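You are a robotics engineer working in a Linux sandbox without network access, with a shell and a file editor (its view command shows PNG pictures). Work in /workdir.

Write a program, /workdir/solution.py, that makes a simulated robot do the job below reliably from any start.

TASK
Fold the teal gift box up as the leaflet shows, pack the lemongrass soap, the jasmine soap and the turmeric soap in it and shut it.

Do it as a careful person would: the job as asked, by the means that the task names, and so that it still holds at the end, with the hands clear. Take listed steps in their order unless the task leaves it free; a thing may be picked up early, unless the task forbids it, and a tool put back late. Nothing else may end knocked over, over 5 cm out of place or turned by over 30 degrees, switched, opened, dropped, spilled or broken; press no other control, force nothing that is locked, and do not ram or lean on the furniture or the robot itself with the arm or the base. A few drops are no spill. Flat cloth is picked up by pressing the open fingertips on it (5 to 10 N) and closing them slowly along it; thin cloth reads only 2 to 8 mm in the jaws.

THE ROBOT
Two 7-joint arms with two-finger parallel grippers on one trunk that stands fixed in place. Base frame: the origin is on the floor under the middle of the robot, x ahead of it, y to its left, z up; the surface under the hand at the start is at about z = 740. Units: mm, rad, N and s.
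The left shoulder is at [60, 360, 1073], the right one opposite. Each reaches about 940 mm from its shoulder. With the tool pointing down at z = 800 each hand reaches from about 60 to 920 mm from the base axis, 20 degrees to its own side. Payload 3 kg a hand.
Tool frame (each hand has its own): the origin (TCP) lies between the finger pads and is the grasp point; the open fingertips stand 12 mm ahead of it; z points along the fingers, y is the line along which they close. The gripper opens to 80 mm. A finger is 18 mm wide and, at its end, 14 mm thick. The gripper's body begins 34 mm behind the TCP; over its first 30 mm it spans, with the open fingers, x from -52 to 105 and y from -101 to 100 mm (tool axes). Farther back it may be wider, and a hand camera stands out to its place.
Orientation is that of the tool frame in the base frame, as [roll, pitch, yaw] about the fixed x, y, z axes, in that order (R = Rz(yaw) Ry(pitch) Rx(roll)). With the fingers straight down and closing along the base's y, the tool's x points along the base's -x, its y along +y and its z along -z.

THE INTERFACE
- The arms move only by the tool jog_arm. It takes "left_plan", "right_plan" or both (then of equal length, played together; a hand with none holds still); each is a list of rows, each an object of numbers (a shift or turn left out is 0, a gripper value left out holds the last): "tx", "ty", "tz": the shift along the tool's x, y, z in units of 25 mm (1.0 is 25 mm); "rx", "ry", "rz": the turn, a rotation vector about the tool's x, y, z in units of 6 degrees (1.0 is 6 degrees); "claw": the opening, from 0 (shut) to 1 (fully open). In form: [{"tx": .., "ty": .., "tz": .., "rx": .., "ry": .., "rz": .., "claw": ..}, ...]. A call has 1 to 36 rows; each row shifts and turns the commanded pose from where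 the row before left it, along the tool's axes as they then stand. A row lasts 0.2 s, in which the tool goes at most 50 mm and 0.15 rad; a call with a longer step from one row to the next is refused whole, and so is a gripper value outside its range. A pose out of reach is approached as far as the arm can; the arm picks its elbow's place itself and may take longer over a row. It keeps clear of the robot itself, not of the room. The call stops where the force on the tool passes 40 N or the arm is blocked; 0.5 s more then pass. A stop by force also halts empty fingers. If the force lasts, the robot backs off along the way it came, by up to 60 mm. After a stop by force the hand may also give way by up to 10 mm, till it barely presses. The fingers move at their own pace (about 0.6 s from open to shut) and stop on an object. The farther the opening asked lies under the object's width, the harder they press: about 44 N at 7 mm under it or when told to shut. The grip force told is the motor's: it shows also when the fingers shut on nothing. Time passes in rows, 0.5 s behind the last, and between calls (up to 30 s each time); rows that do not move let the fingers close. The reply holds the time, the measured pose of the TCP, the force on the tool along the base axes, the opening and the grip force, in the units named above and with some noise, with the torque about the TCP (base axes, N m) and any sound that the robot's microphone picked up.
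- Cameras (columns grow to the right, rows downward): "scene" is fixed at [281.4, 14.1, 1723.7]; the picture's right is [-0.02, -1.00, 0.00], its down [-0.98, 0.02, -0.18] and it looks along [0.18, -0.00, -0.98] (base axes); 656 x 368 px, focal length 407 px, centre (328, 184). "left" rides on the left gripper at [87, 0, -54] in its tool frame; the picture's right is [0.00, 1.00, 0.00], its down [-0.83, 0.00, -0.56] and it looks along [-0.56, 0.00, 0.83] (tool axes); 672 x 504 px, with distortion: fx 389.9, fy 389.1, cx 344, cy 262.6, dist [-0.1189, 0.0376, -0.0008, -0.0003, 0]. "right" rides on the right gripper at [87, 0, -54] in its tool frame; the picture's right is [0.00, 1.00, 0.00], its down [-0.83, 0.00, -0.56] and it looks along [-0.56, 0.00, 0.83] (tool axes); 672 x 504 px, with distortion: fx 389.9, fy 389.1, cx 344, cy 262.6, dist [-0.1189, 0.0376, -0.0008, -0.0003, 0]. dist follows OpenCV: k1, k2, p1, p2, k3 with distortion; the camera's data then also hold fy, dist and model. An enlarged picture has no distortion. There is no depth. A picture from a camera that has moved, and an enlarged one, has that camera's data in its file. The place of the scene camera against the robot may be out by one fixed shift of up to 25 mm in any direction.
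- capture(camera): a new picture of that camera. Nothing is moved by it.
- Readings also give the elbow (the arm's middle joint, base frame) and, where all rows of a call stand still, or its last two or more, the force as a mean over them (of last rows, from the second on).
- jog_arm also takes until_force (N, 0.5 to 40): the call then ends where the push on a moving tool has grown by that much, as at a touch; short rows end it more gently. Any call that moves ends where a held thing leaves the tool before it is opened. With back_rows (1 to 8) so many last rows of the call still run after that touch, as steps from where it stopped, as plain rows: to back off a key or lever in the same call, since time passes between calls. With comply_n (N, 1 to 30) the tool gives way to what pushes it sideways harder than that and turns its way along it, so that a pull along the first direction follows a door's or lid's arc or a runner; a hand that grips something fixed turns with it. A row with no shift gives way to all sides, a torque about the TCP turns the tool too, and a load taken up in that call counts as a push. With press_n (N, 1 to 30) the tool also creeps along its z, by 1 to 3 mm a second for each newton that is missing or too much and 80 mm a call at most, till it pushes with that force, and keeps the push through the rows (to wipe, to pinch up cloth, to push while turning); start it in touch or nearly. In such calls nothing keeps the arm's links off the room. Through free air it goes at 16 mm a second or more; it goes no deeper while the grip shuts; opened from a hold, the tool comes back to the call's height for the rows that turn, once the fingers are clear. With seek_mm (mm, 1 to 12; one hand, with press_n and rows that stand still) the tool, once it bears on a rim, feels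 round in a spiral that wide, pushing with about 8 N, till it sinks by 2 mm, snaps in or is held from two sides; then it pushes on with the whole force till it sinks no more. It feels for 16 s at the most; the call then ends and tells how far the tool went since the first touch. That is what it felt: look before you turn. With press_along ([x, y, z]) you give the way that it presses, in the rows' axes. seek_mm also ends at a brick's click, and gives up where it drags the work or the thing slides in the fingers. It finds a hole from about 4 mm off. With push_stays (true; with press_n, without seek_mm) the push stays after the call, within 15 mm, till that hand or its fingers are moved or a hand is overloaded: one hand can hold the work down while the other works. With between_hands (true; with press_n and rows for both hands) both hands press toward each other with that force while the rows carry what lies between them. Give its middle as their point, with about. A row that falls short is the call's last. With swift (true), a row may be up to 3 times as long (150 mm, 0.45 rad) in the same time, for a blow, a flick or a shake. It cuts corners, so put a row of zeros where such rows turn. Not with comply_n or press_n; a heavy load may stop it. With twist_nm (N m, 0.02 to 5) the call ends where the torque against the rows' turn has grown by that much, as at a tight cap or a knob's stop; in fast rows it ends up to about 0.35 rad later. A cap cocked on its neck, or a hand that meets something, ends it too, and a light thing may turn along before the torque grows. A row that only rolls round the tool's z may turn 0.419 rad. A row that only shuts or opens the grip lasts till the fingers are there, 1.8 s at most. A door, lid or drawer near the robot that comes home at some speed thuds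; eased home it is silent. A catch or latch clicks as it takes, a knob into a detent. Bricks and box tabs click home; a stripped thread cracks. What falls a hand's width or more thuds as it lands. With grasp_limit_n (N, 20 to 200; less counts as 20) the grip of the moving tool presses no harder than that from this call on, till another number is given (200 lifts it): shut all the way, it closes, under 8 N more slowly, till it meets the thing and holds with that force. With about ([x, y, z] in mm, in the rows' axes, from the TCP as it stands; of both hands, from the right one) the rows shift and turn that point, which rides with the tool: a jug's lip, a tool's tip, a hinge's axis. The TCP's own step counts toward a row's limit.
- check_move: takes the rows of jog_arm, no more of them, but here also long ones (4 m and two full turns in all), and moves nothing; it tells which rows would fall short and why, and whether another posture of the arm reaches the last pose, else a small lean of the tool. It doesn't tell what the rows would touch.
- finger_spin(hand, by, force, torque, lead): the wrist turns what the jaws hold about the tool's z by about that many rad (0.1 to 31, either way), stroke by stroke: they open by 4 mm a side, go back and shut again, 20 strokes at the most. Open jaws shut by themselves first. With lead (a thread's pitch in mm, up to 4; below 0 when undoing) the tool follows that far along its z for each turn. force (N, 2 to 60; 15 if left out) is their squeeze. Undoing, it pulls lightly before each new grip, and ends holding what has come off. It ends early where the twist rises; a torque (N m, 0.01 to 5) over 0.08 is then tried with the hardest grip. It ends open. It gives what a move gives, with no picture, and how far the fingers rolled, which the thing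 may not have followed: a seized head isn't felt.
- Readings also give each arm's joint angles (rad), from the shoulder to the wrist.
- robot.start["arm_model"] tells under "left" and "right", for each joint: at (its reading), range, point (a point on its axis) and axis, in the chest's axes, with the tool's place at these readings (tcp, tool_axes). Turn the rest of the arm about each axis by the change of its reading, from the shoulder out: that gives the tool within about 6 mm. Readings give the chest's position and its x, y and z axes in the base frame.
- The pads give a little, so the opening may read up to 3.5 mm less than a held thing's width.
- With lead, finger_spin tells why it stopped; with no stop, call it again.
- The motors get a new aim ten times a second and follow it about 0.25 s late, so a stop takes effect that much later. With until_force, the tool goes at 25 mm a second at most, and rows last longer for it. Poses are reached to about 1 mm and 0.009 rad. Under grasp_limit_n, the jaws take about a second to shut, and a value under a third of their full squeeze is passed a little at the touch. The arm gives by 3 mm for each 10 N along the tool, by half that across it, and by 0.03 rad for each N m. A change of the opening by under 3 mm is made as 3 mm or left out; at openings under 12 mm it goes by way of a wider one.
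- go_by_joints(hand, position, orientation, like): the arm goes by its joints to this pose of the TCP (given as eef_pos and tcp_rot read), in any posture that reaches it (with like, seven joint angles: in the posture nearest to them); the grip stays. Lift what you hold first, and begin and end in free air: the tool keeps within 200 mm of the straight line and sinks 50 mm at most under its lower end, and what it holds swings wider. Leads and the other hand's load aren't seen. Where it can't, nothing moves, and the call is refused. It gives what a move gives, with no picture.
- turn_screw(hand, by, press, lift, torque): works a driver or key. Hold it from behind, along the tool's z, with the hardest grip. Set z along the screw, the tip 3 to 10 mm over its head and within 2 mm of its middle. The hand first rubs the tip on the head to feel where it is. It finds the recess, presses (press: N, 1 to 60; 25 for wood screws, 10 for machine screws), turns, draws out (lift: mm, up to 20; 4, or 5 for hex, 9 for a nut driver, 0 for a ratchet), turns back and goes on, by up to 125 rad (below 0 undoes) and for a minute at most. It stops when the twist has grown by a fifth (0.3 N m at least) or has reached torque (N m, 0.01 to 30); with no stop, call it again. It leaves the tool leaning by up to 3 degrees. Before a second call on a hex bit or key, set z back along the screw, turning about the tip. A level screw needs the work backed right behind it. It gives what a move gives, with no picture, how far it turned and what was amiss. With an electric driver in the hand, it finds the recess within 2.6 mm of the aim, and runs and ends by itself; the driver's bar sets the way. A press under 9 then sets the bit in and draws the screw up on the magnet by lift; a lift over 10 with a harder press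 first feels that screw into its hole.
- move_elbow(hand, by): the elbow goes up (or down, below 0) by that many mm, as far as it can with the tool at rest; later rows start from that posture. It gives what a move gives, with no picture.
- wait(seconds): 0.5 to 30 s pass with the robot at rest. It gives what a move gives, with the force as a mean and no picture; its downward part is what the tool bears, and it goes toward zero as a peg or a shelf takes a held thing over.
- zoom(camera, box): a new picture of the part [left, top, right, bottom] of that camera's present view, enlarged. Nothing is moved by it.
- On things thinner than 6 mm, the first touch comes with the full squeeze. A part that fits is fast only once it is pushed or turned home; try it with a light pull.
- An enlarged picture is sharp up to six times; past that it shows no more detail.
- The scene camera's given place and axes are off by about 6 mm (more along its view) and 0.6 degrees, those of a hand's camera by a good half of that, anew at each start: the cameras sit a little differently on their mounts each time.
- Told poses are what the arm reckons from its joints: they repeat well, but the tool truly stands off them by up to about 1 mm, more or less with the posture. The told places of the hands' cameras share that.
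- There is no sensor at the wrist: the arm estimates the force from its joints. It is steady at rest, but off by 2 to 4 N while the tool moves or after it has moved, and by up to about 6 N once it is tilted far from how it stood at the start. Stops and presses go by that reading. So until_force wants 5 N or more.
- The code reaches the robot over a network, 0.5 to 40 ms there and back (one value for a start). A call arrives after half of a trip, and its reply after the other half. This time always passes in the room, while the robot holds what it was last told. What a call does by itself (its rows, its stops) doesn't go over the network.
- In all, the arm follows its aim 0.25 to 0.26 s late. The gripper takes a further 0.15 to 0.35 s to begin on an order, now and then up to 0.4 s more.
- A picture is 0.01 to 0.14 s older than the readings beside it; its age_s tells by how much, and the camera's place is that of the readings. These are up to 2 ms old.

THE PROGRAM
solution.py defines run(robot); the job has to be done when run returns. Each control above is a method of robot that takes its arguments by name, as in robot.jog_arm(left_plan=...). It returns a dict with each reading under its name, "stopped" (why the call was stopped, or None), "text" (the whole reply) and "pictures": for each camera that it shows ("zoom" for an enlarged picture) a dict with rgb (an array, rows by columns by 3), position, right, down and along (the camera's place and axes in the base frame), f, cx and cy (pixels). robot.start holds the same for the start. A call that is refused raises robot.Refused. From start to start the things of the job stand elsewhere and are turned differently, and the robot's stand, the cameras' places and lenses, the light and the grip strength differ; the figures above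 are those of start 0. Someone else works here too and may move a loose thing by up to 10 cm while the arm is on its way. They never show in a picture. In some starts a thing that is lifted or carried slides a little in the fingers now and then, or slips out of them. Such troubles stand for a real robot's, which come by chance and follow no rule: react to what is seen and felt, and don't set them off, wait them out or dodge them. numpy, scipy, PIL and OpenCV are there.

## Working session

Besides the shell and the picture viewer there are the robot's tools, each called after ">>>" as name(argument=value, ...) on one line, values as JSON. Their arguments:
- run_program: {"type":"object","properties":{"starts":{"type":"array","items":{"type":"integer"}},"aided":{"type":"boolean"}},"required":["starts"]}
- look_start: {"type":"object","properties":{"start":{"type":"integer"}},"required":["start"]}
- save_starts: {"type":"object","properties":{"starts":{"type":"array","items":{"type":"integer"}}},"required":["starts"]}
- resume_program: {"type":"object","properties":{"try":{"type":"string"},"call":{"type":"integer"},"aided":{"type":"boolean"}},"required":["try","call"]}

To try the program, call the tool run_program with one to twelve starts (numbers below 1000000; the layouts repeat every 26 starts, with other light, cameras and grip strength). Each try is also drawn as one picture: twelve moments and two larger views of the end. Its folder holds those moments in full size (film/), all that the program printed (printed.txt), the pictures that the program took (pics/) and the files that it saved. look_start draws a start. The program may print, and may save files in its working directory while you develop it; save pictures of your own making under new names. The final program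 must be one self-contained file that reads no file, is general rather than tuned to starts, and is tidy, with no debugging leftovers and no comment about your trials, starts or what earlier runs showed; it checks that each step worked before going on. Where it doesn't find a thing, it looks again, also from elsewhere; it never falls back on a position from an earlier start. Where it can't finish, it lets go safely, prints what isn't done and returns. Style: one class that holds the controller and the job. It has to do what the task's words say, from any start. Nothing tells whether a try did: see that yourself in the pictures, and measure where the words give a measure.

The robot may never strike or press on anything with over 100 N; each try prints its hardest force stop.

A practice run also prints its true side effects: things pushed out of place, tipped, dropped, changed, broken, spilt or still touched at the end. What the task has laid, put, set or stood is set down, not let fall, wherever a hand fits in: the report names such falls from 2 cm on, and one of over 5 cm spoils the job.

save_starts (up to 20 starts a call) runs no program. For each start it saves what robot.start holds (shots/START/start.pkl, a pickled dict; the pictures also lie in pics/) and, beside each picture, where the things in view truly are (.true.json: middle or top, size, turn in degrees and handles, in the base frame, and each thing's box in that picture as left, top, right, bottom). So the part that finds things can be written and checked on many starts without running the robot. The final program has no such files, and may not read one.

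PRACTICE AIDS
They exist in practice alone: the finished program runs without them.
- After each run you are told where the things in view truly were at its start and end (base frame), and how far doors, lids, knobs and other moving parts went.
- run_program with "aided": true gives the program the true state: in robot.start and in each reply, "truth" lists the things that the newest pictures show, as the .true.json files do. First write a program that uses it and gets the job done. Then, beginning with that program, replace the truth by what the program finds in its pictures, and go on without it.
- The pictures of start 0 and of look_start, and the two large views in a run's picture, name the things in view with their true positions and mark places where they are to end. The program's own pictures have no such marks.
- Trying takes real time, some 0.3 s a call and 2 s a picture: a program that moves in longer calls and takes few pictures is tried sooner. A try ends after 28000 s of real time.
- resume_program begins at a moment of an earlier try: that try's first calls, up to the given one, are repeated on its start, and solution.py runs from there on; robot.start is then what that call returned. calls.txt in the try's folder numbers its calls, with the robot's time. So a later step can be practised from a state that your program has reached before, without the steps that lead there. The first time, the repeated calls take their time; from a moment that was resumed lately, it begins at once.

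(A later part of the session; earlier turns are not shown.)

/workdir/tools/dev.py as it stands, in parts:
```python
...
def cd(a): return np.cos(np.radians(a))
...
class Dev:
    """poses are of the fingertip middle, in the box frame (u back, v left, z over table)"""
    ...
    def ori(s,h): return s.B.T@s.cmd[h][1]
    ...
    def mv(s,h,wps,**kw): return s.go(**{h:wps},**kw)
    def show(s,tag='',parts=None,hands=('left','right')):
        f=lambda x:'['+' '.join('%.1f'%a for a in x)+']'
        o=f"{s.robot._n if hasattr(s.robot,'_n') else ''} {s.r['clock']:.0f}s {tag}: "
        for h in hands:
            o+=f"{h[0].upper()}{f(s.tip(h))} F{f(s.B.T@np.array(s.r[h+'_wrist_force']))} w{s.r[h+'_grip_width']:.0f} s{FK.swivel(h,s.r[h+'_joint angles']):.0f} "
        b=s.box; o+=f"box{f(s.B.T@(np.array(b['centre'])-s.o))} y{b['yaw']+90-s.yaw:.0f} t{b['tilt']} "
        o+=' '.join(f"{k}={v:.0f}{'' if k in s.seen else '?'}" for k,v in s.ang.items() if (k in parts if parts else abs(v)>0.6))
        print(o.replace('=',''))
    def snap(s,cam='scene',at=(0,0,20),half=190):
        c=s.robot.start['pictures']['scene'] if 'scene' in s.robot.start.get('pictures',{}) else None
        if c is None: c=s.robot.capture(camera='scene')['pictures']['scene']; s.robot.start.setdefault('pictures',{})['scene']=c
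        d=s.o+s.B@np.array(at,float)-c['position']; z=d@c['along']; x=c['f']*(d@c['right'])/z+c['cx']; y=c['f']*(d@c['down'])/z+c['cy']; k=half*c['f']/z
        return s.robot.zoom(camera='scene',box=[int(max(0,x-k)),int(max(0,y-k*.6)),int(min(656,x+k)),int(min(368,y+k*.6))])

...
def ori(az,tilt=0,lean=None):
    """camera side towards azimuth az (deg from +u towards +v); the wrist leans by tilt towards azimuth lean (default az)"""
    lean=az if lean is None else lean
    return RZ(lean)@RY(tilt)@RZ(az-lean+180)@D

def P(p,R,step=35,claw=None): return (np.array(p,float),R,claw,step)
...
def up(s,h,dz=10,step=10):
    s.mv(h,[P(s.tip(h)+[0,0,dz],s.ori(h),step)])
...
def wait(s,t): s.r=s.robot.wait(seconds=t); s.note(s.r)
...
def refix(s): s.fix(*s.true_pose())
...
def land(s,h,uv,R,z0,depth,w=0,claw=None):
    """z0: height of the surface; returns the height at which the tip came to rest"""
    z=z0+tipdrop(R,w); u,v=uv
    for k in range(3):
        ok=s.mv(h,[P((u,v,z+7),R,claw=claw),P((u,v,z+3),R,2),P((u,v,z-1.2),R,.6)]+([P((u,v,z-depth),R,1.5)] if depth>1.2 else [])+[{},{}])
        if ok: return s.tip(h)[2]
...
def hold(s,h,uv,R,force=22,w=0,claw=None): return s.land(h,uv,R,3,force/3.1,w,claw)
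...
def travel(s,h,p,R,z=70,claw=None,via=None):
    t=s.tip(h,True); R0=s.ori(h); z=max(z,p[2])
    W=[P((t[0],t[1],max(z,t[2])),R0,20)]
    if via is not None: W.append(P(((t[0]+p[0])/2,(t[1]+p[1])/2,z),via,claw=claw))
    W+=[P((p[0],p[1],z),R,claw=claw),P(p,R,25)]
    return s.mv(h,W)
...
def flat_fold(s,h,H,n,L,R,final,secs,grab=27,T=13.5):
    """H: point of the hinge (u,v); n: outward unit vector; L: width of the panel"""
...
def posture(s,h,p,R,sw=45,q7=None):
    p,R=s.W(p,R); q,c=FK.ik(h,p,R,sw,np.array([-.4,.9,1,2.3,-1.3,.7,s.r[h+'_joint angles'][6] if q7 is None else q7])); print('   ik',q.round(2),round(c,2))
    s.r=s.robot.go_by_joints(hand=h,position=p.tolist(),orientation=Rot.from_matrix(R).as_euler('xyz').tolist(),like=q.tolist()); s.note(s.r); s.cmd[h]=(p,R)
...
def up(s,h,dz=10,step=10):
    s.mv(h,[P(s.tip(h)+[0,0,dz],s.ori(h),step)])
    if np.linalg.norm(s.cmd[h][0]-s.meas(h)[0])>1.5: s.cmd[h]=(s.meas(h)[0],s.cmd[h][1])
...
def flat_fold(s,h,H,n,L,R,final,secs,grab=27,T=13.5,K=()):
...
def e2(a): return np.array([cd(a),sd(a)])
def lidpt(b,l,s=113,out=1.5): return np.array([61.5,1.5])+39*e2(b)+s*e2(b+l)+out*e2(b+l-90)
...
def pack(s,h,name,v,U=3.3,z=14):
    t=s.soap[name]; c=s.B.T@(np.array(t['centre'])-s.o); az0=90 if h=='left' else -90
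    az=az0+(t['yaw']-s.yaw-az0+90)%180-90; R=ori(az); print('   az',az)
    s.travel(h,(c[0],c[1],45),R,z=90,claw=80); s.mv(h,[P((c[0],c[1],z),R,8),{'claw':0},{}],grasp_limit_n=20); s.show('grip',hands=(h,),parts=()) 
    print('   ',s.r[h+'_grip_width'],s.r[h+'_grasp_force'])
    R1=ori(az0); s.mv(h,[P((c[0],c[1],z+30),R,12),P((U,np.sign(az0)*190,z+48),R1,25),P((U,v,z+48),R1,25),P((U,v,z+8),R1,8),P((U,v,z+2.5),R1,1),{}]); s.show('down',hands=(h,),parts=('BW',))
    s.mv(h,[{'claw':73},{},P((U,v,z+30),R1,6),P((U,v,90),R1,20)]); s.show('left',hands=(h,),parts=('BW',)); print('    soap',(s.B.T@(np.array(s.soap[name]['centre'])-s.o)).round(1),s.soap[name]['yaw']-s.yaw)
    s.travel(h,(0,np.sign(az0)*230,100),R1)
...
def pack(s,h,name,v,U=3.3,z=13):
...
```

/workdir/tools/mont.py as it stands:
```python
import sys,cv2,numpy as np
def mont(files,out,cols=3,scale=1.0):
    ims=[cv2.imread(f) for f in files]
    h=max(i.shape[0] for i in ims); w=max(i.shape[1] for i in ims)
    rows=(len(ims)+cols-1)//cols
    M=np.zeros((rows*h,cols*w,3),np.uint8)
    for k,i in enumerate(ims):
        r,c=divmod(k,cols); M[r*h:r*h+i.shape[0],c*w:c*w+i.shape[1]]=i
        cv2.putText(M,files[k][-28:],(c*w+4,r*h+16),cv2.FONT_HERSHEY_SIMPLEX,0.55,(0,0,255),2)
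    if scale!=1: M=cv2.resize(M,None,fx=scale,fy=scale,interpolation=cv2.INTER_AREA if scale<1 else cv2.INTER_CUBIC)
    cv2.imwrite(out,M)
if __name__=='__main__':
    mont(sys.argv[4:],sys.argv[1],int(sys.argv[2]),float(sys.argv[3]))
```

View /workdir/start0/pics/000_scene.png

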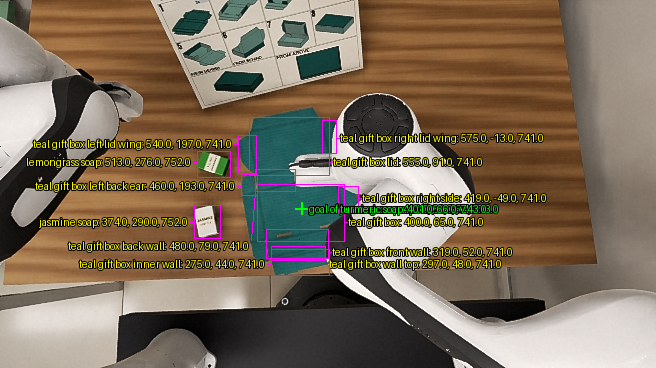

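```bash
cd /workdir; cat > solution.py <<'EOF'
import sys; sys.path.insert(0,'/workdir/tools')
from dev import *
def run(robot):
    d=Dev(robot); d.ang.update(FW=89,BW=48); d.refix(); K=('BW','LID','FL','RW','LW','WT','FW'); h='right'
    d.pack('left','lemongrass',54); d.pack('left','jasmine',0); d.pack('right','turmeric',-54); d.refix(); d.show('end')
    sh=lambda t:d.show(t,parts=K)
    R=ori(-90); V=-10; pt=lambda u,z,st=8:P((u+13.5,V,z),R,st)
    def on(phi,s=95):
        b=np.interp(phi,(48,80,100),(48,75,90)); l=phi-b
        if phi<=90: c=lidpt(b,l); return pt(c[0]+1.5*cd(phi),c[1]-(113-s))
        return pt(*lidpt(b,l,s))
    d.travel(h,(100,-200,160),R,claw=0); d.posture(h,(100,-200,160),R,55); w=on(40); d.travel(h,w[0],R,z=160,claw=0)
    for a,b in ((46,70),(75,100),(104,120),(124,140)):
        d.mv(h,[on(p) for p in np.linspace(a,b,4)]); sh('phi %d'%b)
    # turn the pusher and bring in the tucker
    R2=ori(0,20); q=lambda l,s=70,st=4:P((lidpt(90,l,s)[0]+8,V,lidpt(90,l,s)[1]-2),R2,st)
    d.mv(h,[pt(*lidpt(90,60,95))]); sh('60')
    d.mv(h,[pt(*lidpt(90,60,70)),q(60),q(70),{}]); sh('70')
    T=ori(180,30); 
    d.travel('left',(-130,120,110),ori(90),claw=0); d.travel('left',(-100,0,60),T,z=110); sh('near')
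    d.mv('left',[P((-64,0,57),T,5),{}]); sh('tuck0')
    d.mv('left',[P((-56,0,55),T,2),{}]); sh('tuck1')
    d.mv(h,[q(76),{}]); sh('76')
    d.mv(h,[q(80),{}]); sh('80')
    d.mv('left',[P((-100,0,70),T,10),P((-130,150,110),ori(90))]); sh('gone')
    for l in (84,87,90,92,94):
        d.mv(h,[q(l,st=1),{}]); sh('l %d'%l)
    d.snap(half=120)
    d.mv(h,[q(80,st=2),{}]); sh('up'); d.up(h,40); sh('up'); d.travel(h,(0,-200,160),R,z=160); d.wait(10); sh('end'); d.snap(half=120)
EOF
```

```text
(no output)
```

>>> resume_program(try="043_start12", call=160, aided=true)

```text
start 12: the program ran to its end; ended at 638 s after 43 calls; force stops 0; side effects: none; picture: runs/047_start12/film.png
truly, at the start (base frame, mm): teal gift box middle [514.0, -57.0, 741.0], turned -76.0 degrees; lemongrass soap middle [485.0, 247.0, 752.0], turned -11.0 degrees; teal gift box inside top [515.0, -57.0, 743.0], turned -76.0 degrees; jasmine soap middle [645.0, 323.0, 752.0], turned -120.0 degrees; turmeric soap middle [412.0, -336.0, 752.0], turned -154.0 degrees; teal gift box right side middle [541.0, -170.0, 741.0], turned to 0.0 degrees (shut 90.0, open 0.0); teal gift box right back ear middle [619.0, -151.0, 741.0], turned to 0.0 degrees (shut 90.0, open 0.0); teal gift box right front ear middle [461.0, -189.0, 741.0], turned to 0.0 degrees (shut 90.0, open 0.0); teal gift box back wall middle [593.0, -38.0, 741.0], turned to -0.0 degrees (shut 90.0, open 0.0); teal gift box front wall middle [435.0, -76.0, 741.0], turned to -0.0 degrees (shut 90.0, open 0.0); teal gift box right lid wing middle [694.0, -123.0, 741.0], turned to 0.0 degrees (shut 90.0, open 0.0); teal gift box wall top middle [412.0, -82.0, 741.0], turned to -0.0 degrees (shut 90.0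, open 0.0); teal gift box lid middle [667.0, -20.0, 741.0], turned to -0.0 degrees (shut 90.0, open 0.0); teal gift box inner wall middle [391.0, -87.0, 741.0], turned to 0.0 degrees (shut 90.0, open 0.0); teal gift box left back ear middle [565.0, 74.0, 741.0], turned to 0.0 degrees (shut 90.0, open 0.0); teal gift box left lid wing middle [644.0, 83.0, 741.0], turned to 0.0 degrees (shut 90.0, open 0.0)
truly, at the end (base frame, mm): teal gift box middle [386.0, -91.0, 741.0], turned -81.0 degrees; lemongrass soap middle [382.0, -38.0, 755.0], turned -81.0 degrees; teal gift box inside top [388.0, -91.0, 743.0], turned -81.0 degrees; jasmine soap middle [392.0, -90.0, 755.0], turned -81.0 degrees; turmeric soap middle [401.0, -143.0, 755.0], turned -81.0 degrees; teal gift box right lid wing middle [454.0, -174.0, 824.0], turned to 90.0 degrees (shut 90.0, open 0.0); teal gift box left front ear middle [317.0, -30.0, 761.0], turned to 89.5 degrees (shut 90.0, open 0.0); teal gift box left side middle [371.0, 4.0, 761.0], turned to 89.6 degrees (shut 90.0, open 0.0); teal gift box right side middle [402.0, -187.0, 761.0], turned to 89.6 degrees (shut 90.0, open 0.0); teal gift box left lid wing middle [424.0, 7.0, 824.0], turned to 94.2 degrees (shut 90.0, open 0.0); teal gift box wall top middle [328.0, -101.0, 781.0], turned to 79.7 degrees (shut 90.0, open 0.0); teal gift box front wall middle [325.0, -102.0, 761.0], turned to 89.3 degrees (shut 90.0, open 0.0); teal gift box right back ear middle [457.0, -155.0, 761.0], turned to 86.3 degrees (shut 90.0, open 0.0); teal gift box lid flap middle [421.0, -86.0, 874.0], turned to 94.8 degrees (shut 90.0, open 0.0); teal gift box inner wall middle [332.0, -100.0, 763.0], turned to 99.1 degrees (shut 90.0, open 0.0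); teal gift box lid middle [453.0, -81.0, 826.0], turned to 55.9 degrees (shut 90.0, open 0.0)
truly, parts that move: teal gift box right side turns from 90 (shut) to 0 (open) degrees: 0 at the start, 0 to 89.6 on the way, 89.6 at the end; teal gift box right back ear turns from 90 (shut) to 0 (open) degrees: 0 at the start, 0 to 90.1 on the way, 86.3 at the end; teal gift box right front ear turns from 90 (shut) to 0 (open) degrees: 0 at the start, 0 to 0 on the way, 0 at the end; teal gift box back wall turns from 90 (shut) to 0 (open) degrees: -0 at the start, -0 to 90.7 on the way, 73.3 at the end; teal gift box front wall turns from 90 (shut) to 0 (open) degrees: -0 at the start, -0 to 89.3 on the way, 89.3 at the end; teal gift box right lid wing turns from 90 (shut) to 0 (open) degrees: 0 at the start, 0 to 90 on the way, 90 at the end; teal gift box wall top turns from 90 (shut) to 0 (open) degrees: -0 at the start, -0 to 79.7 on the way, 79.7 at the end; teal gift box lid turns from 90 (shut) to 0 (open) degrees: -0 at the start, -0.5 to 94.9 on the way, 55.9 at the end
w0 s48 box[-9.4 0.7 1.0] y-0 t0 LW94 RW90 WT80 FW89 BW91 LID56 FL95
25 595s 70: L[1.1 228.6 100.1] F[-0.1 0.1 0.8] w72 s57 R[4.1 -10.7 64.8] F[-0.5 0.7 2.9] w0 s66 box[-16.1 -8.2 1.0] y-1 t0 LW94 RW90 WT80 FW89 BW91 LID62 FL95
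27 601s near: L[-100.5 -0.8 59.2] F[-0.3 0.5 0.5] w0 s-15 R[4.6 -10.6 64.8] F[-0.5 -0.2 2.0] w0 s66 box[-18.5 -9.8 1.0] y-1 t0 LW94 RW90 WT80 FW89 BW91 LID60 FL95
28 604s tuck0: L[-64.3 -0.7 56.3] F[-0.7 -0.7 0.5] w0 s-22 R[5.2 -10.5 65.3] F[0.6 -0.0 3.5] w0 s66 box[-18.5 -9.8 1.0] y-1 t0 LW94 RW90 WT80 FW89 BW91 LID60 FL113
29 605s tuck1: L[-56.0 -0.7 54.8] F[-0.7 0.9 1.5] w0 s-24 R[5.0 -10.5 65.0] F[0.9 0.2 2.7] w0 s66 box[-18.5 -9.8 1.0] y-1 t0 LW94 RW90 WT80 FW89 BW90 LID60 FL129
30 606s 76: L[-56.5 -1.0 54.5] F[-2.5 -0.5 0.5] w0 s-24 R[2.5 -10.6 59.3] F[0.5 -1.0 6.9] w0 s67 box[-18.5 -9.8 1.0] y-1 t0 LW94 RW90 WT80 FW89 BW90 LID68 FL141
31 608s 80: L[-57.0 -0.7 53.4] F[-4.6 -0.3 -2.8] w0 s-24 R[3.3 -10.4 57.9] F[2.7 -1.7 15.0] w0 s67 box[-18.5 -9.8 1.0] y-1 t0 LW94 RW90 WT80 FW89 BW88 LID71 FL139
32 612s gone: L[-130.7 149.9 109.8] F[1.0 0.6 0.7] w0 s3 R[1.0 -10.3 53.2] F[-1.1 0.2 2.9] w0 s67 box[-18.5 -9.8 1.0] y-1 t0 LW94 RW90 WT80 FW89 BW89 LID78 FL95
33 613s l 84: L[-130.6 149.6 109.7] F[1.1 0.5 0.9] w0 s3 R[0.2 -10.3 48.2] F[-0.9 -0.9 4.0] w0 s67 box[-18.5 -9.8 1.0] y-1 t0 LW94 RW90 WT80 FW89 BW88 LID86 FL95
34 615s l 87: L[-130.6 149.6 109.7] F[1.0 0.4 0.9] w0 s3 R[-0.3 -10.4 45.0] F[-1.9 -1.0 4.4] w0 s67 box[-18.5 -9.8 1.0] y-1 t0 LW94 RW90 WT80 FW89 BW89 LID91 FL95
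35 616s l 90: L[-130.6 149.6 109.7] F[1.0 0.4 0.9] w0 s3 R[-0.3 -10.2 42.2] F[-2.5 -1.8 7.0] w0 s67 box[-18.5 -9.8 1.0] y-1 t0 LW94 RW90 WT80 FW89 BW89 LID95 FL95
36 618s l 92: L[-130.8 149.5 109.7] F[1.0 0.5 0.8] w0 s3 R[-0.2 -10.1 42.0] F[-3.9 -3.5 14.3] w0 s66 box[-18.5 -9.8 1.0] y-1 t0 LW94 RW90 WT80 FW89 BW89 LID95 FL95
37 619s l 94: L[-130.8 149.5 109.7] F[1.0 0.3 0.9] w0 s3 R[-0.0 -10.0 41.9] F[-3.0 -3.7 19.7] w0 s66 box[-18.5 -9.8 1.0] y-1 t0 LW94 RW90 WT80 FW89 BW88 LID95 FL95
40 622s up: L[-130.7 149.6 109.7] F[1.0 0.5 0.9] w0 s3 R[0.9 -10.2 51.4] F[0.1 0.2 0.7] w0 s66 box[-18.3 -8.8 1.0] y-1 t0 LW94 RW90 WT80 FW89 BW88 LID81 FL95
41 623s up: L[-130.6 149.5 109.7] F[0.9 0.3 0.8] w0 s3 R[0.7 -10.9 90.7] F[-1.4 -0.3 0.8] w0 s67 box[-18.3 -8.8 1.0] y-1 t0 LW94 RW90 WT80 FW89 BW73 LID66 FL95
43 638s end: L[-130.7 149.5 109.7] F[0.5 0.6 0.2] w0 s3 R[-0.3 -200.4 159.2] F[-1.2 -0.1 1.4] w0 s52 box[-18.3 -8.8 1.0] y-1 t0 LW94 RW90 WT80 FW89 BW73? LID56 FL95
```

```bash
cd /workdir; grep -n "TEXT\|heard" runs/047_start12/printed.txt; sed -n 1,14p runs/047_start12/printed.txt | cut -c1-200; ls runs/047_start12/pics; python3 tools/mont.py v/m.png 2 1 runs/047_start12/pics/*zoom*.png; cat shots/12/pics/000_scene.true.json | head -c 2500
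```

```text
   w 67.6 21.1 [0.0, 0.9, 2.2]
    soap [ 0.9 52.7 15. ] -90.3991978433311
   w 67.6 21.8 [-0.3, -0.1, 4.4]
    soap [ 2.5  0.6 15. ] -90.3991978433311
   w 67.6 20.8 [-0.7, 1.1, -0.4]
    soap [  1.8 -53.2  15. ] -90.3991978433311
16 573s end: L[0.9 228.6 100.3] F[-0.4 0.5 1.0] w72 s57 R[2.1 -229.8 100.4] F[-0.0 0.9 0.2] w72 s11 box[-0.4 0.1 1.0] y-0 t0 LS88 LW94 LBE86 LFE90 RS88 RW90 RBE85 WT80 IW99 FW89 BW46 FL95?
   ik [-1.26  0.95  1.52  2.34 -1.13  1.13 -0.79] 0.0
20 582s phi 70: L[1.2 228.6 100.1] F[-0.5 0.1 0.7] w72 s57 R[130.7 -9.9 125.5] F[-0.8 1.1 1.3] w0 s52 box[-0.4 0.1 1.0] y1 t0 LW94 RW90 WT80 FW89? BW67 LID3 FL95
21 585s phi 100: L[1.2 228.6 100.1] F[-0.7 0.0 1.0] w72 s57 R[59.9 -10.2 134.8] F[0.0 -0.4 -0.1] w0 s50 box[-4.3 0.8 1.0] y-0 t0 LW94 RW90 WT80 FW89? BW90 LID7 FL95
22 587s phi 120: L[1.1 228.7 100.1] F[-0.5 0.3 0.9] w72 s57 R[28.9 -10.3 124.0] F[-0.0 0.4 2.9] w0 s49 box[-8.4 0.5 1.0] y-0 t0 LW94 RW90 WT80 FW89 BW91 LID24 FL95
23 589s phi 140: L[1.2 228.7 100.1] F[-0.5 0.3 1.0] w72 s57 R[3.4 -10.6 103.3] F[-0.2 1.7 2.0] w0 s48 box[-8.4 0.5 1.0] y-0 t0 LW94 RW90 WT80 FW89 BW91 LID45 FL95
24 590s 60: L[1.1 228.7 100.1] F[-0.5 0.3 1.0] w72 s57 R[-5.9 -10.3 90.0] F[0.0 1.1 1.6] w0 s48 box[-9.4 0.7 1.0] y-0 t0 LW94 RW90 WT80 FW89 BW91 LID56 FL95
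25 595s 70: L[1.1 228.6 100.1] F[-0.1 0.1 0.8] w72 s57 R[4.1 -10.7 64.8] F[-0.5 0.7 2.9] w0 s66 box[-16.1 -8.2 1.0] y-1 t0 LW94 RW90 WT80 FW89 BW91 LID62 FL95
253_scene.json
253_scene.png
254_zoom.json
254_zoom.png
259_zoom.json
259_zoom.png
{"time_s": 0.0, "things": [{"name": "teal gift box", "centre": [514.0, -57.0, 741.0], "size": [193.0, 123.0, 3.0], "yaw": -76.0, "tilt": 0, "foot_top_z": [740.0, 743.0], "box": [249, 155, 313, 231]}, {"name": "lemongrass soap", "centre": [485.0, 247.0, 752.0], "size": [44.0, 68.0, 24.0], "yaw": -11.0, "tilt": 0, "foot_top_z": [740.0, 764.0], "box": [212, 280, 244, 312]}, {"name": "teal gift box inside", "top": [515.0, -57.0, 743.0], "size": [166.0, 86.0], "yaw": -76.0}, {"name": "jasmine soap", "centre": [645.0, 323.0, 752.0], "size": [44.0, 68.0, 24.0], "yaw": -120.0, "tilt": 0, "foot_top_z": [740.0, 764.0]}, {"name": "turmeric soap", "centre": [412.0, -336.0, 752.0], "size": [44.0, 68.0, 24.0], "yaw": -154.0, "tilt": 0, "foot_top_z": [740.0, 764.0], "box": [352, 116, 369, 140]}, {"name": "teal gift box right side", "centre": [541.0, -170.0, 741.0], "moves": "turns", "axis": [-0.97, -0.23, 0.0], "pivot": [536.0, -151.0, 741.0], "now": 0.0, "shut_open": [90.0, 0.0], "box": [272, 144, 316, 166]}, {"name": "teal gift box right back ear", "centre": [619.0, -151.0, 741.0], "handles": [[634.0, -143.0, 741.0]], "moves": "turns", "axis": [0.23, -0.97, 0.0], "pivot": [598.0, -157.0, 741.0], "now": 0.0, "shut_open": [90.0, 0.0], "box": [257, 142, 276, 155]}, {"name": "teal gift box right front ear", "centre": [461.0, -189.0, 741.0], "handles": [[442.0, -190.0, 741.0]], "moves": "turns", "axis": [-0.23, 0.97, 0.0], "pivot": [485.0, -184.0, 741.0], "now": 0.0, "shut_open": [90.0, 0.0], "box": [312, 155, 331, 170]}, {"name": "teal gift box back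 wall", "centre": [593.0, -38.0, 741.0], "moves": "turns", "axis": [0.23, -0.97, 0.0], "pivot": [574.0, -43.0, 741.0], "now": -0.0, "shut_open": [90.0, 0.0], "box": [235, 152, 271, 219]}, {"name": "teal gift box front wall", "centre": [435.0, -76.0, 741.0], "moves": "turns", "axis": [-0.23, 0.97, 0.0], "pivot": [454.0, -72.0, 741.0], "now": -0.0, "shut_open": [90.0, 0.0], "box": [293, 166, 326, 235]}, {"name": "teal gift box right lid wing", "centre": [694.0, -123.0, 741.0], "handles": [[704.0, -130.0, 741.0]], "moves": "turns", "axis": [-0.97, -0.23, 0.0], "pivot": [688.0, -110.0, 741.0], "now": 0.0, "shut_open": [90.0, 0.0], "box": [223, 136, 256, 153]}, {"name": "teal gift box wall top", "centre": [412.0, -82.0, 741.0], "moves": "turns", "axis": [-0.23, 0.97, 0.0], "pivot": [416.0, -81.0, 741.0], "now": -0.0, "shut_open": [90.0, 0.0], "box": [307, 171, 328, 234]}, {"name": "teal gift box lid", "centre": [667.0, -20.0, 741.0],
```

View /workdir/v/m.png

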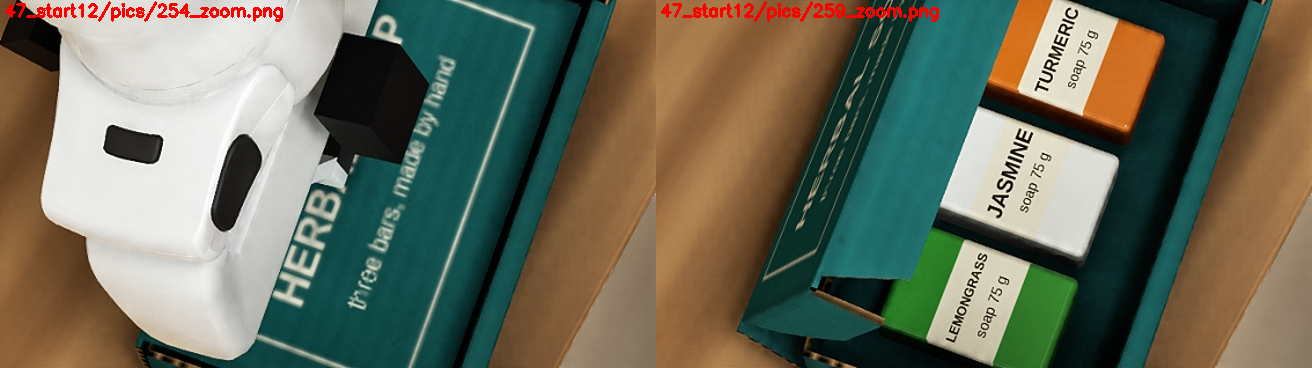

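```bash
cd /workdir; cat >> tools/dev.py <<'EOF'
def backwall(d):
    h='right'; K=('BW','LID','RW')
    def on(phi,st=8,claw=None,s=88.5,n=13):
        p=np.array([61.5,1.5])+s*e2(phi)+n*e2(phi+90); return P((p[0],-91.5,p[1]),ori(0,25-phi),st,claw)
    d.travel(h,on(0,n=70)[0],ori(0),z=110,claw=30); d.posture(h,on(0,n=70)[0],ori(0),60); d.refix()
    H=ori(90,8); d.travel('left',(-72,55,20),H,z=80,claw=80); d.hold('left',(-72,55),H,22)
    d.mv(h,[on(0,n=50),on(0),{'claw':0},{}])
    d.mv(h,[on(p) for p in np.linspace(5,92,18)]+[{}]); d.wait(20); d.show('held',hands=(h,),parts=K)
    d.mv(h,[on(p) for p in np.arange(85,54,-5)]+[{'claw':24},{},on(55,n=45)]); d.show('rest',hands=(h,),parts=K)
    d.travel(h,(0,-220,150),ori(-90)); d.up('left',10,3); d.travel('left',(0,200,100),ori(90),z=100); d.refix()
Dev.backwall=backwall
def shut(d,holder=True):
    h='right'; K=('BW','LID','FL','RW','LW','WT'); sh=lambda t:d.show(t,hands=(h,),parts=K)
    R=ori(-90); V=-10
    pt=lambda u,z,st=8,w=80,claw=None:P((u-w/2,V,z),R,st,claw)   # rear finger's inner face at u
    def on(phi):
        b=np.interp(phi,(48,80,100),(48,77,90)); l=phi-b
        if phi<=90: c=lidpt(b,l); return pt(c[0]+1.5*cd(phi),c[1]-18)
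        return pt(*lidpt(b,l,np.interp(phi,(90,120,160),(95,85,58))))
    d.travel(h,(100,-200,160),R,claw=80); d.posture(h,(100,-200,160),R,55)
    if holder:
        H=ori(90,28); d.travel('left',(-60,99,70),H,z=100,claw=0); d.land('left',(-60,99),H,39,4); d.show('hold',hands=('left',),parts=K)
    w=on(40); d.travel(h,w[0],R,z=160,claw=80)
    for a,b in ((46,70),(75,100),(104,120),(124,140),(144,160)):
        d.mv(h,[on(p) for p in np.linspace(a,b,4)]); sh('phi %d'%b)
    return pt,sh
Dev.shut=shut
EOF
cat > solution.py <<'EOF'
import sys; sys.path.insert(0,'/workdir/tools')
from dev import *
def run(robot):
    d=Dev(robot); d.ang.update(FW=89); d.refix(); h='right'
    HL=ori(90,8)
    d.travel('left',(125,50,20),HL,claw=80); d.hold('left',(125,50),HL,26)
    d.flat_fold('right',(213.5,-26),(1,0),29.5,ori(-90),112,2,grab=21,K=('FL','LID'))
    d.up('left',10,3); d.travel('left',(60,200,110),HL); d.travel('right',(150,-200,110),ori(-90)); d.show('end')
    d.backwall()
    pt,sh=d.shut()
    u,z=lidpt(90,70,58)
    d.mv(h,[pt(u,z,w=66,claw=66),{},{}]); sh('66')
    d.mv(h,[pt(u,z,w=55,claw=55),{},{}]); sh('55')
    for l in (73,76,79,82):
        z=lidpt(90,l,58)[1]; d.mv(h,[pt(u-1,z,2,w=55),{}]); sh('l %d'%l)
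    d.mv(h,[pt(u,z,w=64,claw=64),{},{}]); sh('64')
    for z in (47,45,43.5,42,40):
        d.mv(h,[pt(u,z,1,w=64),{}]); sh('z %d'%z)
    d.wait(5); sh('w')
    d.mv(h,[pt(u,48,1,w=64),pt(u,90,8,w=64),{}]); sh('up')
    d.up('left',20,5); d.travel(h,(0,-200,160),ori(-90),z=160); d.travel('left',(0,200,160),ori(90),z=160); sh('away'); d.wait(20); sh('end'); d.snap(half=120)
EOF
```

```text
(no output)
```

>>> resume_program(try="032_start12", call=131, aided=true)

```text
start 12: the program ran to its end; ended at 583 s after 55 calls; force stops 0; side effects: gift box is still touched; picture: runs/048_start12/film.png
truly, at the start (base frame, mm): teal gift box middle [514.0, -57.0, 741.0], turned -76.0 degrees; lemongrass soap middle [485.0, 247.0, 752.0], turned -11.0 degrees; teal gift box inside top [515.0, -57.0, 743.0], turned -76.0 degrees; jasmine soap middle [645.0, 323.0, 752.0], turned -120.0 degrees; turmeric soap middle [412.0, -336.0, 752.0], turned -154.0 degrees; teal gift box right side middle [541.0, -170.0, 741.0], turned to 0.0 degrees (shut 90.0, open 0.0); teal gift box right back ear middle [619.0, -151.0, 741.0], turned to 0.0 degrees (shut 90.0, open 0.0); teal gift box right front ear middle [461.0, -189.0, 741.0], turned to 0.0 degrees (shut 90.0, open 0.0); teal gift box back wall middle [593.0, -38.0, 741.0], turned to -0.0 degrees (shut 90.0, open 0.0); teal gift box front wall middle [435.0, -76.0, 741.0], turned to -0.0 degrees (shut 90.0, open 0.0); teal gift box right lid wing middle [694.0, -123.0, 741.0], turned to 0.0 degrees (shut 90.0, open 0.0); teal gift box wall top middle [412.0, -82.0, 741.0], turned to -0.0 degrees (shut 90.0, open 0.0); teal gift box lid middle [667.0, -20.0, 741.0], turned to -0.0 degrees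 (shut 90.0, open 0.0); teal gift box inner wall middle [391.0, -87.0, 741.0], turned to 0.0 degrees (shut 90.0, open 0.0); teal gift box left back ear middle [565.0, 74.0, 741.0], turned to 0.0 degrees (shut 90.0, open 0.0); teal gift box left lid wing middle [644.0, 83.0, 741.0], turned to 0.0 degrees (shut 90.0, open 0.0)
truly, at the end (base frame, mm): teal gift box middle [191.0, -109.0, 734.0], turned -90.0 degrees; lemongrass soap middle [485.0, 247.0, 752.0], turned -11.0 degrees; teal gift box inside top [193.0, -109.0, 735.0], turned -90.0 degrees; jasmine soap middle [645.0, 323.0, 752.0], turned -120.0 degrees; turmeric soap middle [412.0, -336.0, 752.0], turned -154.0 degrees; teal gift box right lid wing middle [331.0, -201.0, 778.0], turned to 90.3 degrees (shut 90.0, open 0.0); teal gift box left lid wing middle [331.0, -19.0, 778.0], turned to 94.3 degrees (shut 90.0, open 0.0); teal gift box lid flap middle [388.0, -109.0, 805.0], turned to 53.3 degrees (shut 90.0, open 0.0); teal gift box lid middle [335.0, -109.0, 764.0], turned to -1.0 degrees (shut 90.0, open 0.0); teal gift box left back ear middle [254.0, -35.0, 739.0], turned to 85.5 degrees (shut 90.0, open 0.0); teal gift box left side middle [195.0, -12.0, 753.0], turned to 88.2 degrees (shut 90.0, open 0.0); teal gift box right back ear middle [254.0, -184.0, 739.0], turned to 85.2 degrees (shut 90.0, open 0.0); teal gift box right side middle [195.0, -207.0, 753.0], turned to 88.2 degrees (shut 90.0, open 0.0); teal gift box back wall middle [268.0, -109.0, 729.0], turned to 42.0 degrees (shut 90.0, open 0.0); teal gift box wall top middle [143.0, -109.0, 786.0], turned to 79.7 degrees (shut 90.0, open 0.0); teal gift box inner wall middle [142.0, -109.0, 768.0], turned to 99.1 degrees (shut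 90.0, open 0.0)
truly, parts that move: teal gift box right side turns from 90 (shut) to 0 (open) degrees: 0 at the start, 0 to 88.3 on the way, 88.2 at the end; teal gift box right back ear turns from 90 (shut) to 0 (open) degrees: 0 at the start, 0 to 89.4 on the way, 85.2 at the end; teal gift box right front ear turns from 90 (shut) to 0 (open) degrees: 0 at the start, 0 to 0 on the way, 0 at the end; teal gift box back wall turns from 90 (shut) to 0 (open) degrees: -0 at the start, -0.1 to 89.3 on the way, 42 at the end; teal gift box front wall turns from 90 (shut) to 0 (open) degrees: -0 at the start, -0 to 89.3 on the way, 89.3 at the end; teal gift box right lid wing turns from 90 (shut) to 0 (open) degrees: 0 at the start, 0 to 94.9 on the way, 90.3 at the end; teal gift box wall top turns from 90 (shut) to 0 (open) degrees: -0 at the start, -0 to 79.7 on the way, 79.7 at the end; teal gift box lid turns from 90 (shut) to 0 (open) degrees: -0 at the start, -1 to 3.5 on the way, -1 at the end
 LID1? BW47 FL53 WT80
32 524s phi 70: R[76.3 -9.4 125.2] F[-0.3 -0.0 0.8] w80 s50 box[-35.3 -1.7 1.0] y-0 t0 RW90 LW94 LID1 BW54 FL54 WT80
33 527s phi 100: R[6.7 -10.1 131.0] F[0.1 -0.0 1.6] w80 s48 box[-107.6 -2.6 1.0] y-0 t0 RW90 LW94 LID1 BW51 FL54 WT80
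34 529s phi 120: R[-20.2 -9.7 114.9] F[-0.0 -0.1 0.9] w80 s47 box[-145.3 -2.8 1.0] y1 t0 RW90 LW94 LID1 BW47 FL54 WT80
35 530s phi 140: R[-33.2 -10.3 87.9] F[-0.9 0.1 2.1] w80 s47 box[-170.0 -4.4 3.0] y2 t1 RW90 LW94 LID0 BW43 FL54 WT80
36 532s phi 160: R[-33.3 -9.6 61.6] F[-1.4 0.8 0.2] w80 s47 box[-210.6 7.1 -6.0] y-10 t12 RW90 LW94 LID-0 BW42 FL53 WT80
37 533s 66: R[-26.7 -9.6 61.3] F[-0.6 -0.1 0.0] w66 s47 box[-210.6 7.1 -6.0] y-10 t12 RW90 LW94 LID-0 BW42 FL53 WT80
38 534s 55: R[-21.1 -9.6 61.5] F[-0.7 1.0 1.0] w55 s47 box[-210.6 7.1 -6.0] y-10 t12 RW90 LW94 LID-0 BW42 FL53 WT80
39 535s l 73: R[-22.0 -10.1 59.0] F[-0.4 0.9 1.3] w55 s47 box[-210.6 7.1 -6.0] y-10 t12 RW90 LW94 LID-0 BW42 FL53 WT80
40 536s l 76: R[-22.0 -10.1 56.3] F[-0.5 0.9 1.1] w55 s47 box[-210.6 7.1 -6.0] y-10 t12 RW90 LW94 LID-0 BW42 FL53 WT80
41 538s l 79: R[-22.2 -9.7 52.4] F[0.6 1.4 1.2] w55 s47 box[-210.6 7.1 -6.0] y-10 t12 RW90 LW94 LID-0 BW42 FL53 WT80
42 539s l 82: R[-22.3 -9.7 50.1] F[-0.3 0.6 0.7] w55 s47 box[-210.6 7.1 -6.0] y-10 t12 RW90 LW94 LID-0 BW42 FL53 WT80
43 540s 64: R[-25.5 -9.8 50.3] F[-0.7 1.2 0.1] w64 s47 box[-210.6 7.1 -6.0] y-10 t12 RW90 LW94 LID-0 BW42 FL53 WT80
44 541s z 47: R[-25.3 -9.7 47.0] F[-0.7 0.6 0.8] w64 s47 box[-210.6 7.1 -6.0] y-10 t12 RW90 LW94 LID-0 BW42 FL53 WT80
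45 542s z 45: R[-25.4 -9.6 44.6] F[-0.8 1.3 0.3] w64 s47 box[-210.6 7.1 -6.0] y-10 t12 RW90 LW94 LID-0 BW42 FL53 WT80
46 544s z 43: R[-25.3 -9.8 43.1] F[-1.4 1.5 0.1] w64 s47 box[-210.6 7.1 -6.0] y-10 t12 RW90 LW94 LID-0 BW42 FL53 WT80
47 545s z 42: R[-25.2 -10.0 41.6] F[-0.7 0.6 0.6] w64 s47 box[-210.6 7.1 -6.0] y-10 t12 RW90 LW94 LID-0 BW42 FL53 WT80
48 546s z 40: R[-25.1 -10.2 39.5] F[-0.6 1.4 1.8] w64 s47 box[-211.6 7.3 -6.0] y-10 t12 RW90 LW94 LID-1 BW42 FL53 WT80
49 552s w: R[-25.2 -10.3 39.5] F[-0.6 1.4 1.8] w64 s47 box[-211.6 7.3 -6.0] y-10 t12 RW90 LW94 LID-1 BW42 FL53 WT80
50 555s up: R[-25.2 -9.9 89.2] F[-0.5 0.4 0.0] w64 s47 box[-212.4 8.5 -6.0] y-10 t12 RW90 LW94 LID-1 BW42 FL53 WT80
53 562s away: R[-0.8 -200.5 159.6] F[-1.1 0.2 2.0] w64 s55 box[-216.5 8.2 -6.0] y-10 t14 RW90 LW94 LID-1 BW42 FL53 WT80
54 583s end: R[-0.8 -200.4 159.7] F[-1.1 0.2 1.9] w64 s55 box[-216.3 9.2 -6.0] y-10 t14 RW90 LW94 LID-1 BW42 FL53 WT80
```

```bash
cd /workdir; head -22 runs/048_start12/printed.txt | cut -c1-220; ls runs/048_start12/film
```

```text
6 431s touch z00.1: R[256.5 -27.3 0.1] F[9.5 -1.5 2.1] w0 s60 box[-0.9 0.2 1.0] y-1 t0 LID0 FL0
     edge -0.0 off [-3.5  1.3 -1.5]
7 434s lift: R[251.5 -29.1 15.9] F[7.9 -1.6 -2.6] w0 s60 box[-1.7 1.3 2.0] y-1 t0 LID0 FL30
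8 436s off: R[261.7 -26.3 1.6] F[-1.1 0.3 -0.5] w0 s60 box[-1.7 1.3 2.0] y-1 t0 LID0 FL10
10 443s over 112: R[222.8 -25.9 24.6] F[3.8 2.4 4.9] w0 s59 box[-2.6 1.5 1.0] y-1 t0 LID0 FL97
11 445s rest: R[247.0 -25.8 59.7] F[0.9 -0.2 0.6] w0 s59 box[-2.6 1.5 1.0] y-1 t0 LID0 FL54
14 453s end: L[60.2 200.2 110.5] F[0.2 0.6 1.5] w80 s53 R[150.0 -200.2 109.3] F[-0.4 1.0 -0.1] w0 s57 box[-1.7 1.3 2.0] y-1 t0 RW95 LS88 LBE86 LW94 RBE85 RS88 FL54 WT80 IW99 FW89?
   ik [-0.79  1.13  1.26  2.09 -1.31  1.11 -2.16] 0.0
22 496s held: R[46.3 -92.5 88.9] F[0.9 -2.0 0.9] w3 s33 box[-0.3 -0.8 2.0] y-0 t0 RW90 LID3 BW89
23 501s rest: R[76.0 -91.5 99.2] F[-0.7 0.2 0.0] w24 s23 box[-0.2 0.2 1.0] y-0 t0 RW90 LID1 BW47
   ik [-1.26  0.95  1.52  2.33 -1.12  1.13 -0.8 ] 0.0
30 519s hold: L[-60.0 99.6 40.0] F[-0.2 0.4 3.9] w0 s61 box[-0.4 0.1 2.0] y-0 t0 RW90 LW94 LID1? BW47 FL53 WT80
32 524s phi 70: R[76.3 -9.4 125.2] F[-0.3 -0.0 0.8] w80 s50 box[-35.3 -1.7 1.0] y-0 t0 RW90 LW94 LID1 BW54 FL54 WT80
33 527s phi 100: R[6.7 -10.1 131.0] F[0.1 -0.0 1.6] w80 s48 box[-107.6 -2.6 1.0] y-0 t0 RW90 LW94 LID1 BW51 FL54 WT80
34 529s phi 120: R[-20.2 -9.7 114.9] F[-0.0 -0.1 0.9] w80 s47 box[-145.3 -2.8 1.0] y1 t0 RW90 LW94 LID1 BW47 FL54 WT80
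35 530s phi 140: R[-33.2 -10.3 87.9] F[-0.9 0.1 2.1] w80 s47 box[-170.0 -4.4 3.0] y2 t1 RW90 LW94 LID0 BW43 FL54 WT80
36 532s phi 160: R[-33.3 -9.6 61.6] F[-1.4 0.8 0.2] w80 s47 box[-210.6 7.1 -6.0] y-10 t12 RW90 LW94 LID-0 BW42 FL53 WT80
37 533s 66: R[-26.7 -9.6 61.3] F[-0.6 -0.1 0.0] w66 s47 box[-210.6 7.1 -6.0] y-10 t12 RW90 LW94 LID-0 BW42 FL53 WT80
38 534s 55: R[-21.1 -9.6 61.5] F[-0.7 1.0 1.0] w55 s47 box[-210.6 7.1 -6.0] y-10 t12 RW90 LW94 LID-0 BW42 FL53 WT80
39 535s l 73: R[-22.0 -10.1 59.0] F[-0.4 0.9 1.3] w55 s47 box[-210.6 7.1 -6.0] y-10 t12 RW90 LW94 LID-0 BW42 FL53 WT80
40 536s l 76: R[-22.0 -10.1 56.3] F[-0.5 0.9 1.1] w55 s47 box[-210.6 7.1 -6.0] y-10 t12 RW90 LW94 LID-0 BW42 FL53 WT80
41 538s l 79: R[-22.2 -9.7 52.4] F[0.6 1.4 1.2] w55 s47 box[-210.6 7.1 -6.0] y-10 t12 RW90 LW94 LID-0 BW42 FL53 WT80
00_418s.png
01_441s.png
02_441s.png
03_467s.png
04_496s.png
05_496s.png
06_524s.png
07_524s.png
08_555s.png
09_583s.png
10_583s.png
11_583s.png
```

```bash
cd /workdir; sed -n 154,160p runs/048_start12/calls.txt | cut -c1-150; cat >> tools/dev.py <<'EOF'
def shut(d,holder=True):
    h='right'; K=('BW','LID','FL','RW','LW','WT'); sh=lambda t:d.show(t,hands=(h,),parts=K)
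    R=ori(-90); V=-10
    pt=lambda u,z,st=8,w=80,claw=None:P((u-w/2,V,z),R,st,claw)   # rear finger's inner face at u
    def on(phi):
        b=np.interp(phi,(48,80,100),(48,77,90)); l=phi-b
        if phi<=90: c=lidpt(b,l); return pt(c[0]+1.5*cd(phi),c[1]-18)
        return pt(*lidpt(b,l,np.interp(phi,(90,120,160),(95,90,58))))
    d.travel(h,(100,-200,160),R,claw=80); d.posture(h,(100,-200,160),R,55)
    H=ori(180,30); d.travel('left',(-120,120,100),ori(120),claw=70); d.travel('left',(-85,10,20),H,z=80); d.mv('left',[P((-71,10,14),H,3)])
    w=on(40); d.travel(h,w[0],R,z=160,claw=80)
    for a,b in ((46,70),(75,100),(104,120)):
        d.mv(h,[on(p) for p in np.linspace(a,b,4)]); sh('phi %d'%b)
    d.mv('left',[P((-100,10,30),H),P((-130,200,40),H),P((-50,250,100),ori(90))])
    for a,b in ((124,140),(144,160)):
        d.mv(h,[on(p) for p in np.linspace(a,b,4)]); sh('phi %d'%b)
    return pt,sh
Dev.shut=shut
EOF
cat > solution.py <<'EOF'
import sys; sys.path.insert(0,'/workdir/tools')
from dev import *
def run(robot):
    d=Dev(robot); d.ang.update(FW=89,BW=47); d.refix(); h='right'
    d.pack('left','lemongrass',54); d.pack('left','jasmine',0); d.pack('right','turmeric',-54); d.refix(); d.show('end')
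    pt,sh=d.shut()
    u,z=lidpt(90,70,58)
    d.mv(h,[pt(u,z,w=66,claw=66),{},{}]); sh('66')
    d.mv(h,[pt(u,z,w=55,claw=55),{},{}]); sh('55')
    for l in (73,76,79,82):
        z=lidpt(90,l,58)[1]; d.mv(h,[pt(u-1,z,2,w=55),{}]); sh('l %d'%l)
    d.mv(h,[pt(u,z,w=64,claw=64),{},{}]); sh('64')
    for z in (47,45,43.5,42,40):
        d.mv(h,[pt(u,z,1,w=64),{}]); sh('z %d'%z)
    d.wait(5); sh('w')
    d.mv(h,[pt(u,48,1,w=64),pt(u,90,8,w=64),{}]); sh('up')
    d.travel(h,(0,-200,160),ori(-90),z=160); sh('away'); d.wait(20); sh('end'); d.snap(half=120)
EOF
```

```text
154 505.1 s jog_arm
155 506.9 s jog_arm
156 509.6 s jog_arm
157 511.2 s jog_arm
158 513.4 s go_by_joints
159 515.3 s jog_arm
160 518.7 s jog_arm
```

>>> resume_program(try="048_start12", call=156, aided=true)

```text
start 12: the program crashed; ended at 583 s after 23 calls; force stops 0; side effects: gift box front is still touched; gift box lid is still touched; picture: runs/049_start12/film.png
truly, at the start (base frame, mm): teal gift box middle [514.0, -57.0, 741.0], turned -76.0 degrees; lemongrass soap middle [485.0, 247.0, 752.0], turned -11.0 degrees; teal gift box inside top [515.0, -57.0, 743.0], turned -76.0 degrees; jasmine soap middle [645.0, 323.0, 752.0], turned -120.0 degrees; turmeric soap middle [412.0, -336.0, 752.0], turned -154.0 degrees; teal gift box right side middle [541.0, -170.0, 741.0], turned to 0.0 degrees (shut 90.0, open 0.0); teal gift box right back ear middle [619.0, -151.0, 741.0], turned to 0.0 degrees (shut 90.0, open 0.0); teal gift box right front ear middle [461.0, -189.0, 741.0], turned to 0.0 degrees (shut 90.0, open 0.0); teal gift box back wall middle [593.0, -38.0, 741.0], turned to -0.0 degrees (shut 90.0, open 0.0); teal gift box front wall middle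 [435.0, -76.0, 741.0], turned to -0.0 degrees (shut 90.0, open 0.0); teal gift box right lid wing middle [694.0, -123.0, 741.0], turned to 0.0 degrees (shut 90.0, open 0.0); teal gift box wall top middle [412.0, -82.0, 741.0], turned to -0.0 degrees (shut 90.0, open 0.0); teal gift box lid middle [667.0, -20.0, 741.0], turned to -0.0 degrees (shut 90.0, open 0.0); teal gift box inner wall middle [391.0, -87.0, 741.0], turned to 0.0 degrees (shut 90.0, open 0.0); teal gift box left back ear middle [565.0, 74.0, 741.0], turned to 0.0 degrees (shut 90.0, open 0.0); teal gift box left lid wing middle [644.0, 83.0, 741.0], turned to 0.0 degrees (shut 90.0, open 0.0)
truly, at the end (base frame, mm): teal gift box middle [405.0, -79.0, 742.0], turned -80.0 degrees; lemongrass soap middle [399.0, -26.0, 755.0], turned -79.0 degrees; teal gift box inside top [407.0, -79.0, 743.0], turned -80.0 degrees; jasmine soap middle [409.0, -78.0, 755.0], turned -79.0 degrees; turmeric soap middle [420.0, -131.0, 755.0], turned -80.0 degrees; teal gift box front wall middle [344.0, -90.0, 761.0], turned to 89.3 degrees (shut 90.0, open 0.0); teal gift box inner wall middle [351.0, -89.0, 763.0], turned to 99.1 degrees (shut 90.0, open 0.0); teal gift box wall top middle [348.0, -90.0, 781.0], turned to 79.6 degrees (shut 90.0, open 0.0); teal gift box lid flap middle [433.0, -74.0, 901.0], turned to 42.3 degrees (shut 90.0, open 0.0); teal gift box lid middle [455.0, -70.0, 836.0], turned to 9.8 degrees (shut 90.0, open 0.0); teal gift box right front ear middle [361.0, -161.0, 762.0], turned to 89.5 degrees (shut 90.0, open 0.0); teal gift box right lid wing middle [458.0, -163.0, 836.0], turned to 90.3 degrees (shut 90.0, open 0.0); teal gift box left lid wing middle [425.0, 17.0, 836.0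], turned to 94.3 degrees (shut 90.0, open 0.0); teal gift box left side middle [388.0, 16.0, 761.0], turned to 88.3 degrees (shut 90.0, open 0.0); teal gift box right side middle [423.0, -175.0, 761.0], turned to 88.3 degrees (shut 90.0, open 0.0); teal gift box back wall middle [466.0, -68.0, 761.0], turned to 90.6 degrees (shut 90.0, open 0.0)
truly, parts that move: teal gift box right side turns from 90 (shut) to 0 (open) degrees: 0 at the start, 0 to 88.3 on the way, 88.3 at the end; teal gift box right back ear turns from 90 (shut) to 0 (open) degrees: 0 at the start, 0 to 90.1 on the way, 90.1 at the end; teal gift box right front ear turns from 90 (shut) to 0 (open) degrees: 0 at the start, 0 to 89.5 on the way, 89.5 at the end; teal gift box back wall turns from 90 (shut) to 0 (open) degrees: -0 at the start, -0.1 to 90.6 on the way, 90.6 at the end; teal gift box front wall turns from 90 (shut) to 0 (open) degrees: -0 at the start, -0 to 89.4 on the way, 89.3 at the end; teal gift box right lid wing turns from 90 (shut) to 0 (open) degrees: 0 at the start, 0 to 94.9 on the way, 90.3 at the end; teal gift box wall top turns from 90 (shut) to 0 (open) degrees: -0 at the start, -0 to 79.6 on the way, 79.6 at the end; teal gift box lid turns from 90 (shut) to 0 (open) degrees: -0 at the start, -0 to 9.8 on the way, 9.8 at the end
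   w 67.6 21.1 [0.1, 0.1, 2.1]
    soap [ 3.3 53.3 15. ] -90.3991978433311
   w 67.6 21.8 [-0.2, -0.1, 2.6]
    soap [ 2.7  0.5 15. ] -89.3991978433311
   w 67.6 21.1 [-0.8, 0.6, 2.7]
    soap [  4.  -53.6  15. ] -90.3991978433311
16 563s end: L[1.6 229.3 100.3] F[-0.0 0.9 1.0] w72 s57 R[0.6 -230.3 101.0] F[-0.8 0.1 1.0] w72 s12 box[-0.4 0.3 1.0] y0 t0 LS88 LW94 LBE84 RS88 RW90 RBE84 WT80 IW99 FW89 BW46 FL53?
   ik [-1.26  0.95  1.52  2.33 -1.12  1.13 -0.8 ] 0.0
23 580s phi 70: R[77.7 -9.8 126.8] F[2.1 -1.2 4.9] w80 s49 box[-0.4 0.3 1.0] y-1 t0 LW94 RW90 WT80 BW67 LID2 FL31
24 583s phi 100: R[6.8 -9.5 132.8] F[0.9 0.1 -0.3] w80 s48 box[0.6 0.1 2.0] y-1 t0 LW94 RW90 WT80 BW91 LID10 FL42
   CLEARANCE hands -10 body/l7 floor 15 cam
collision
```

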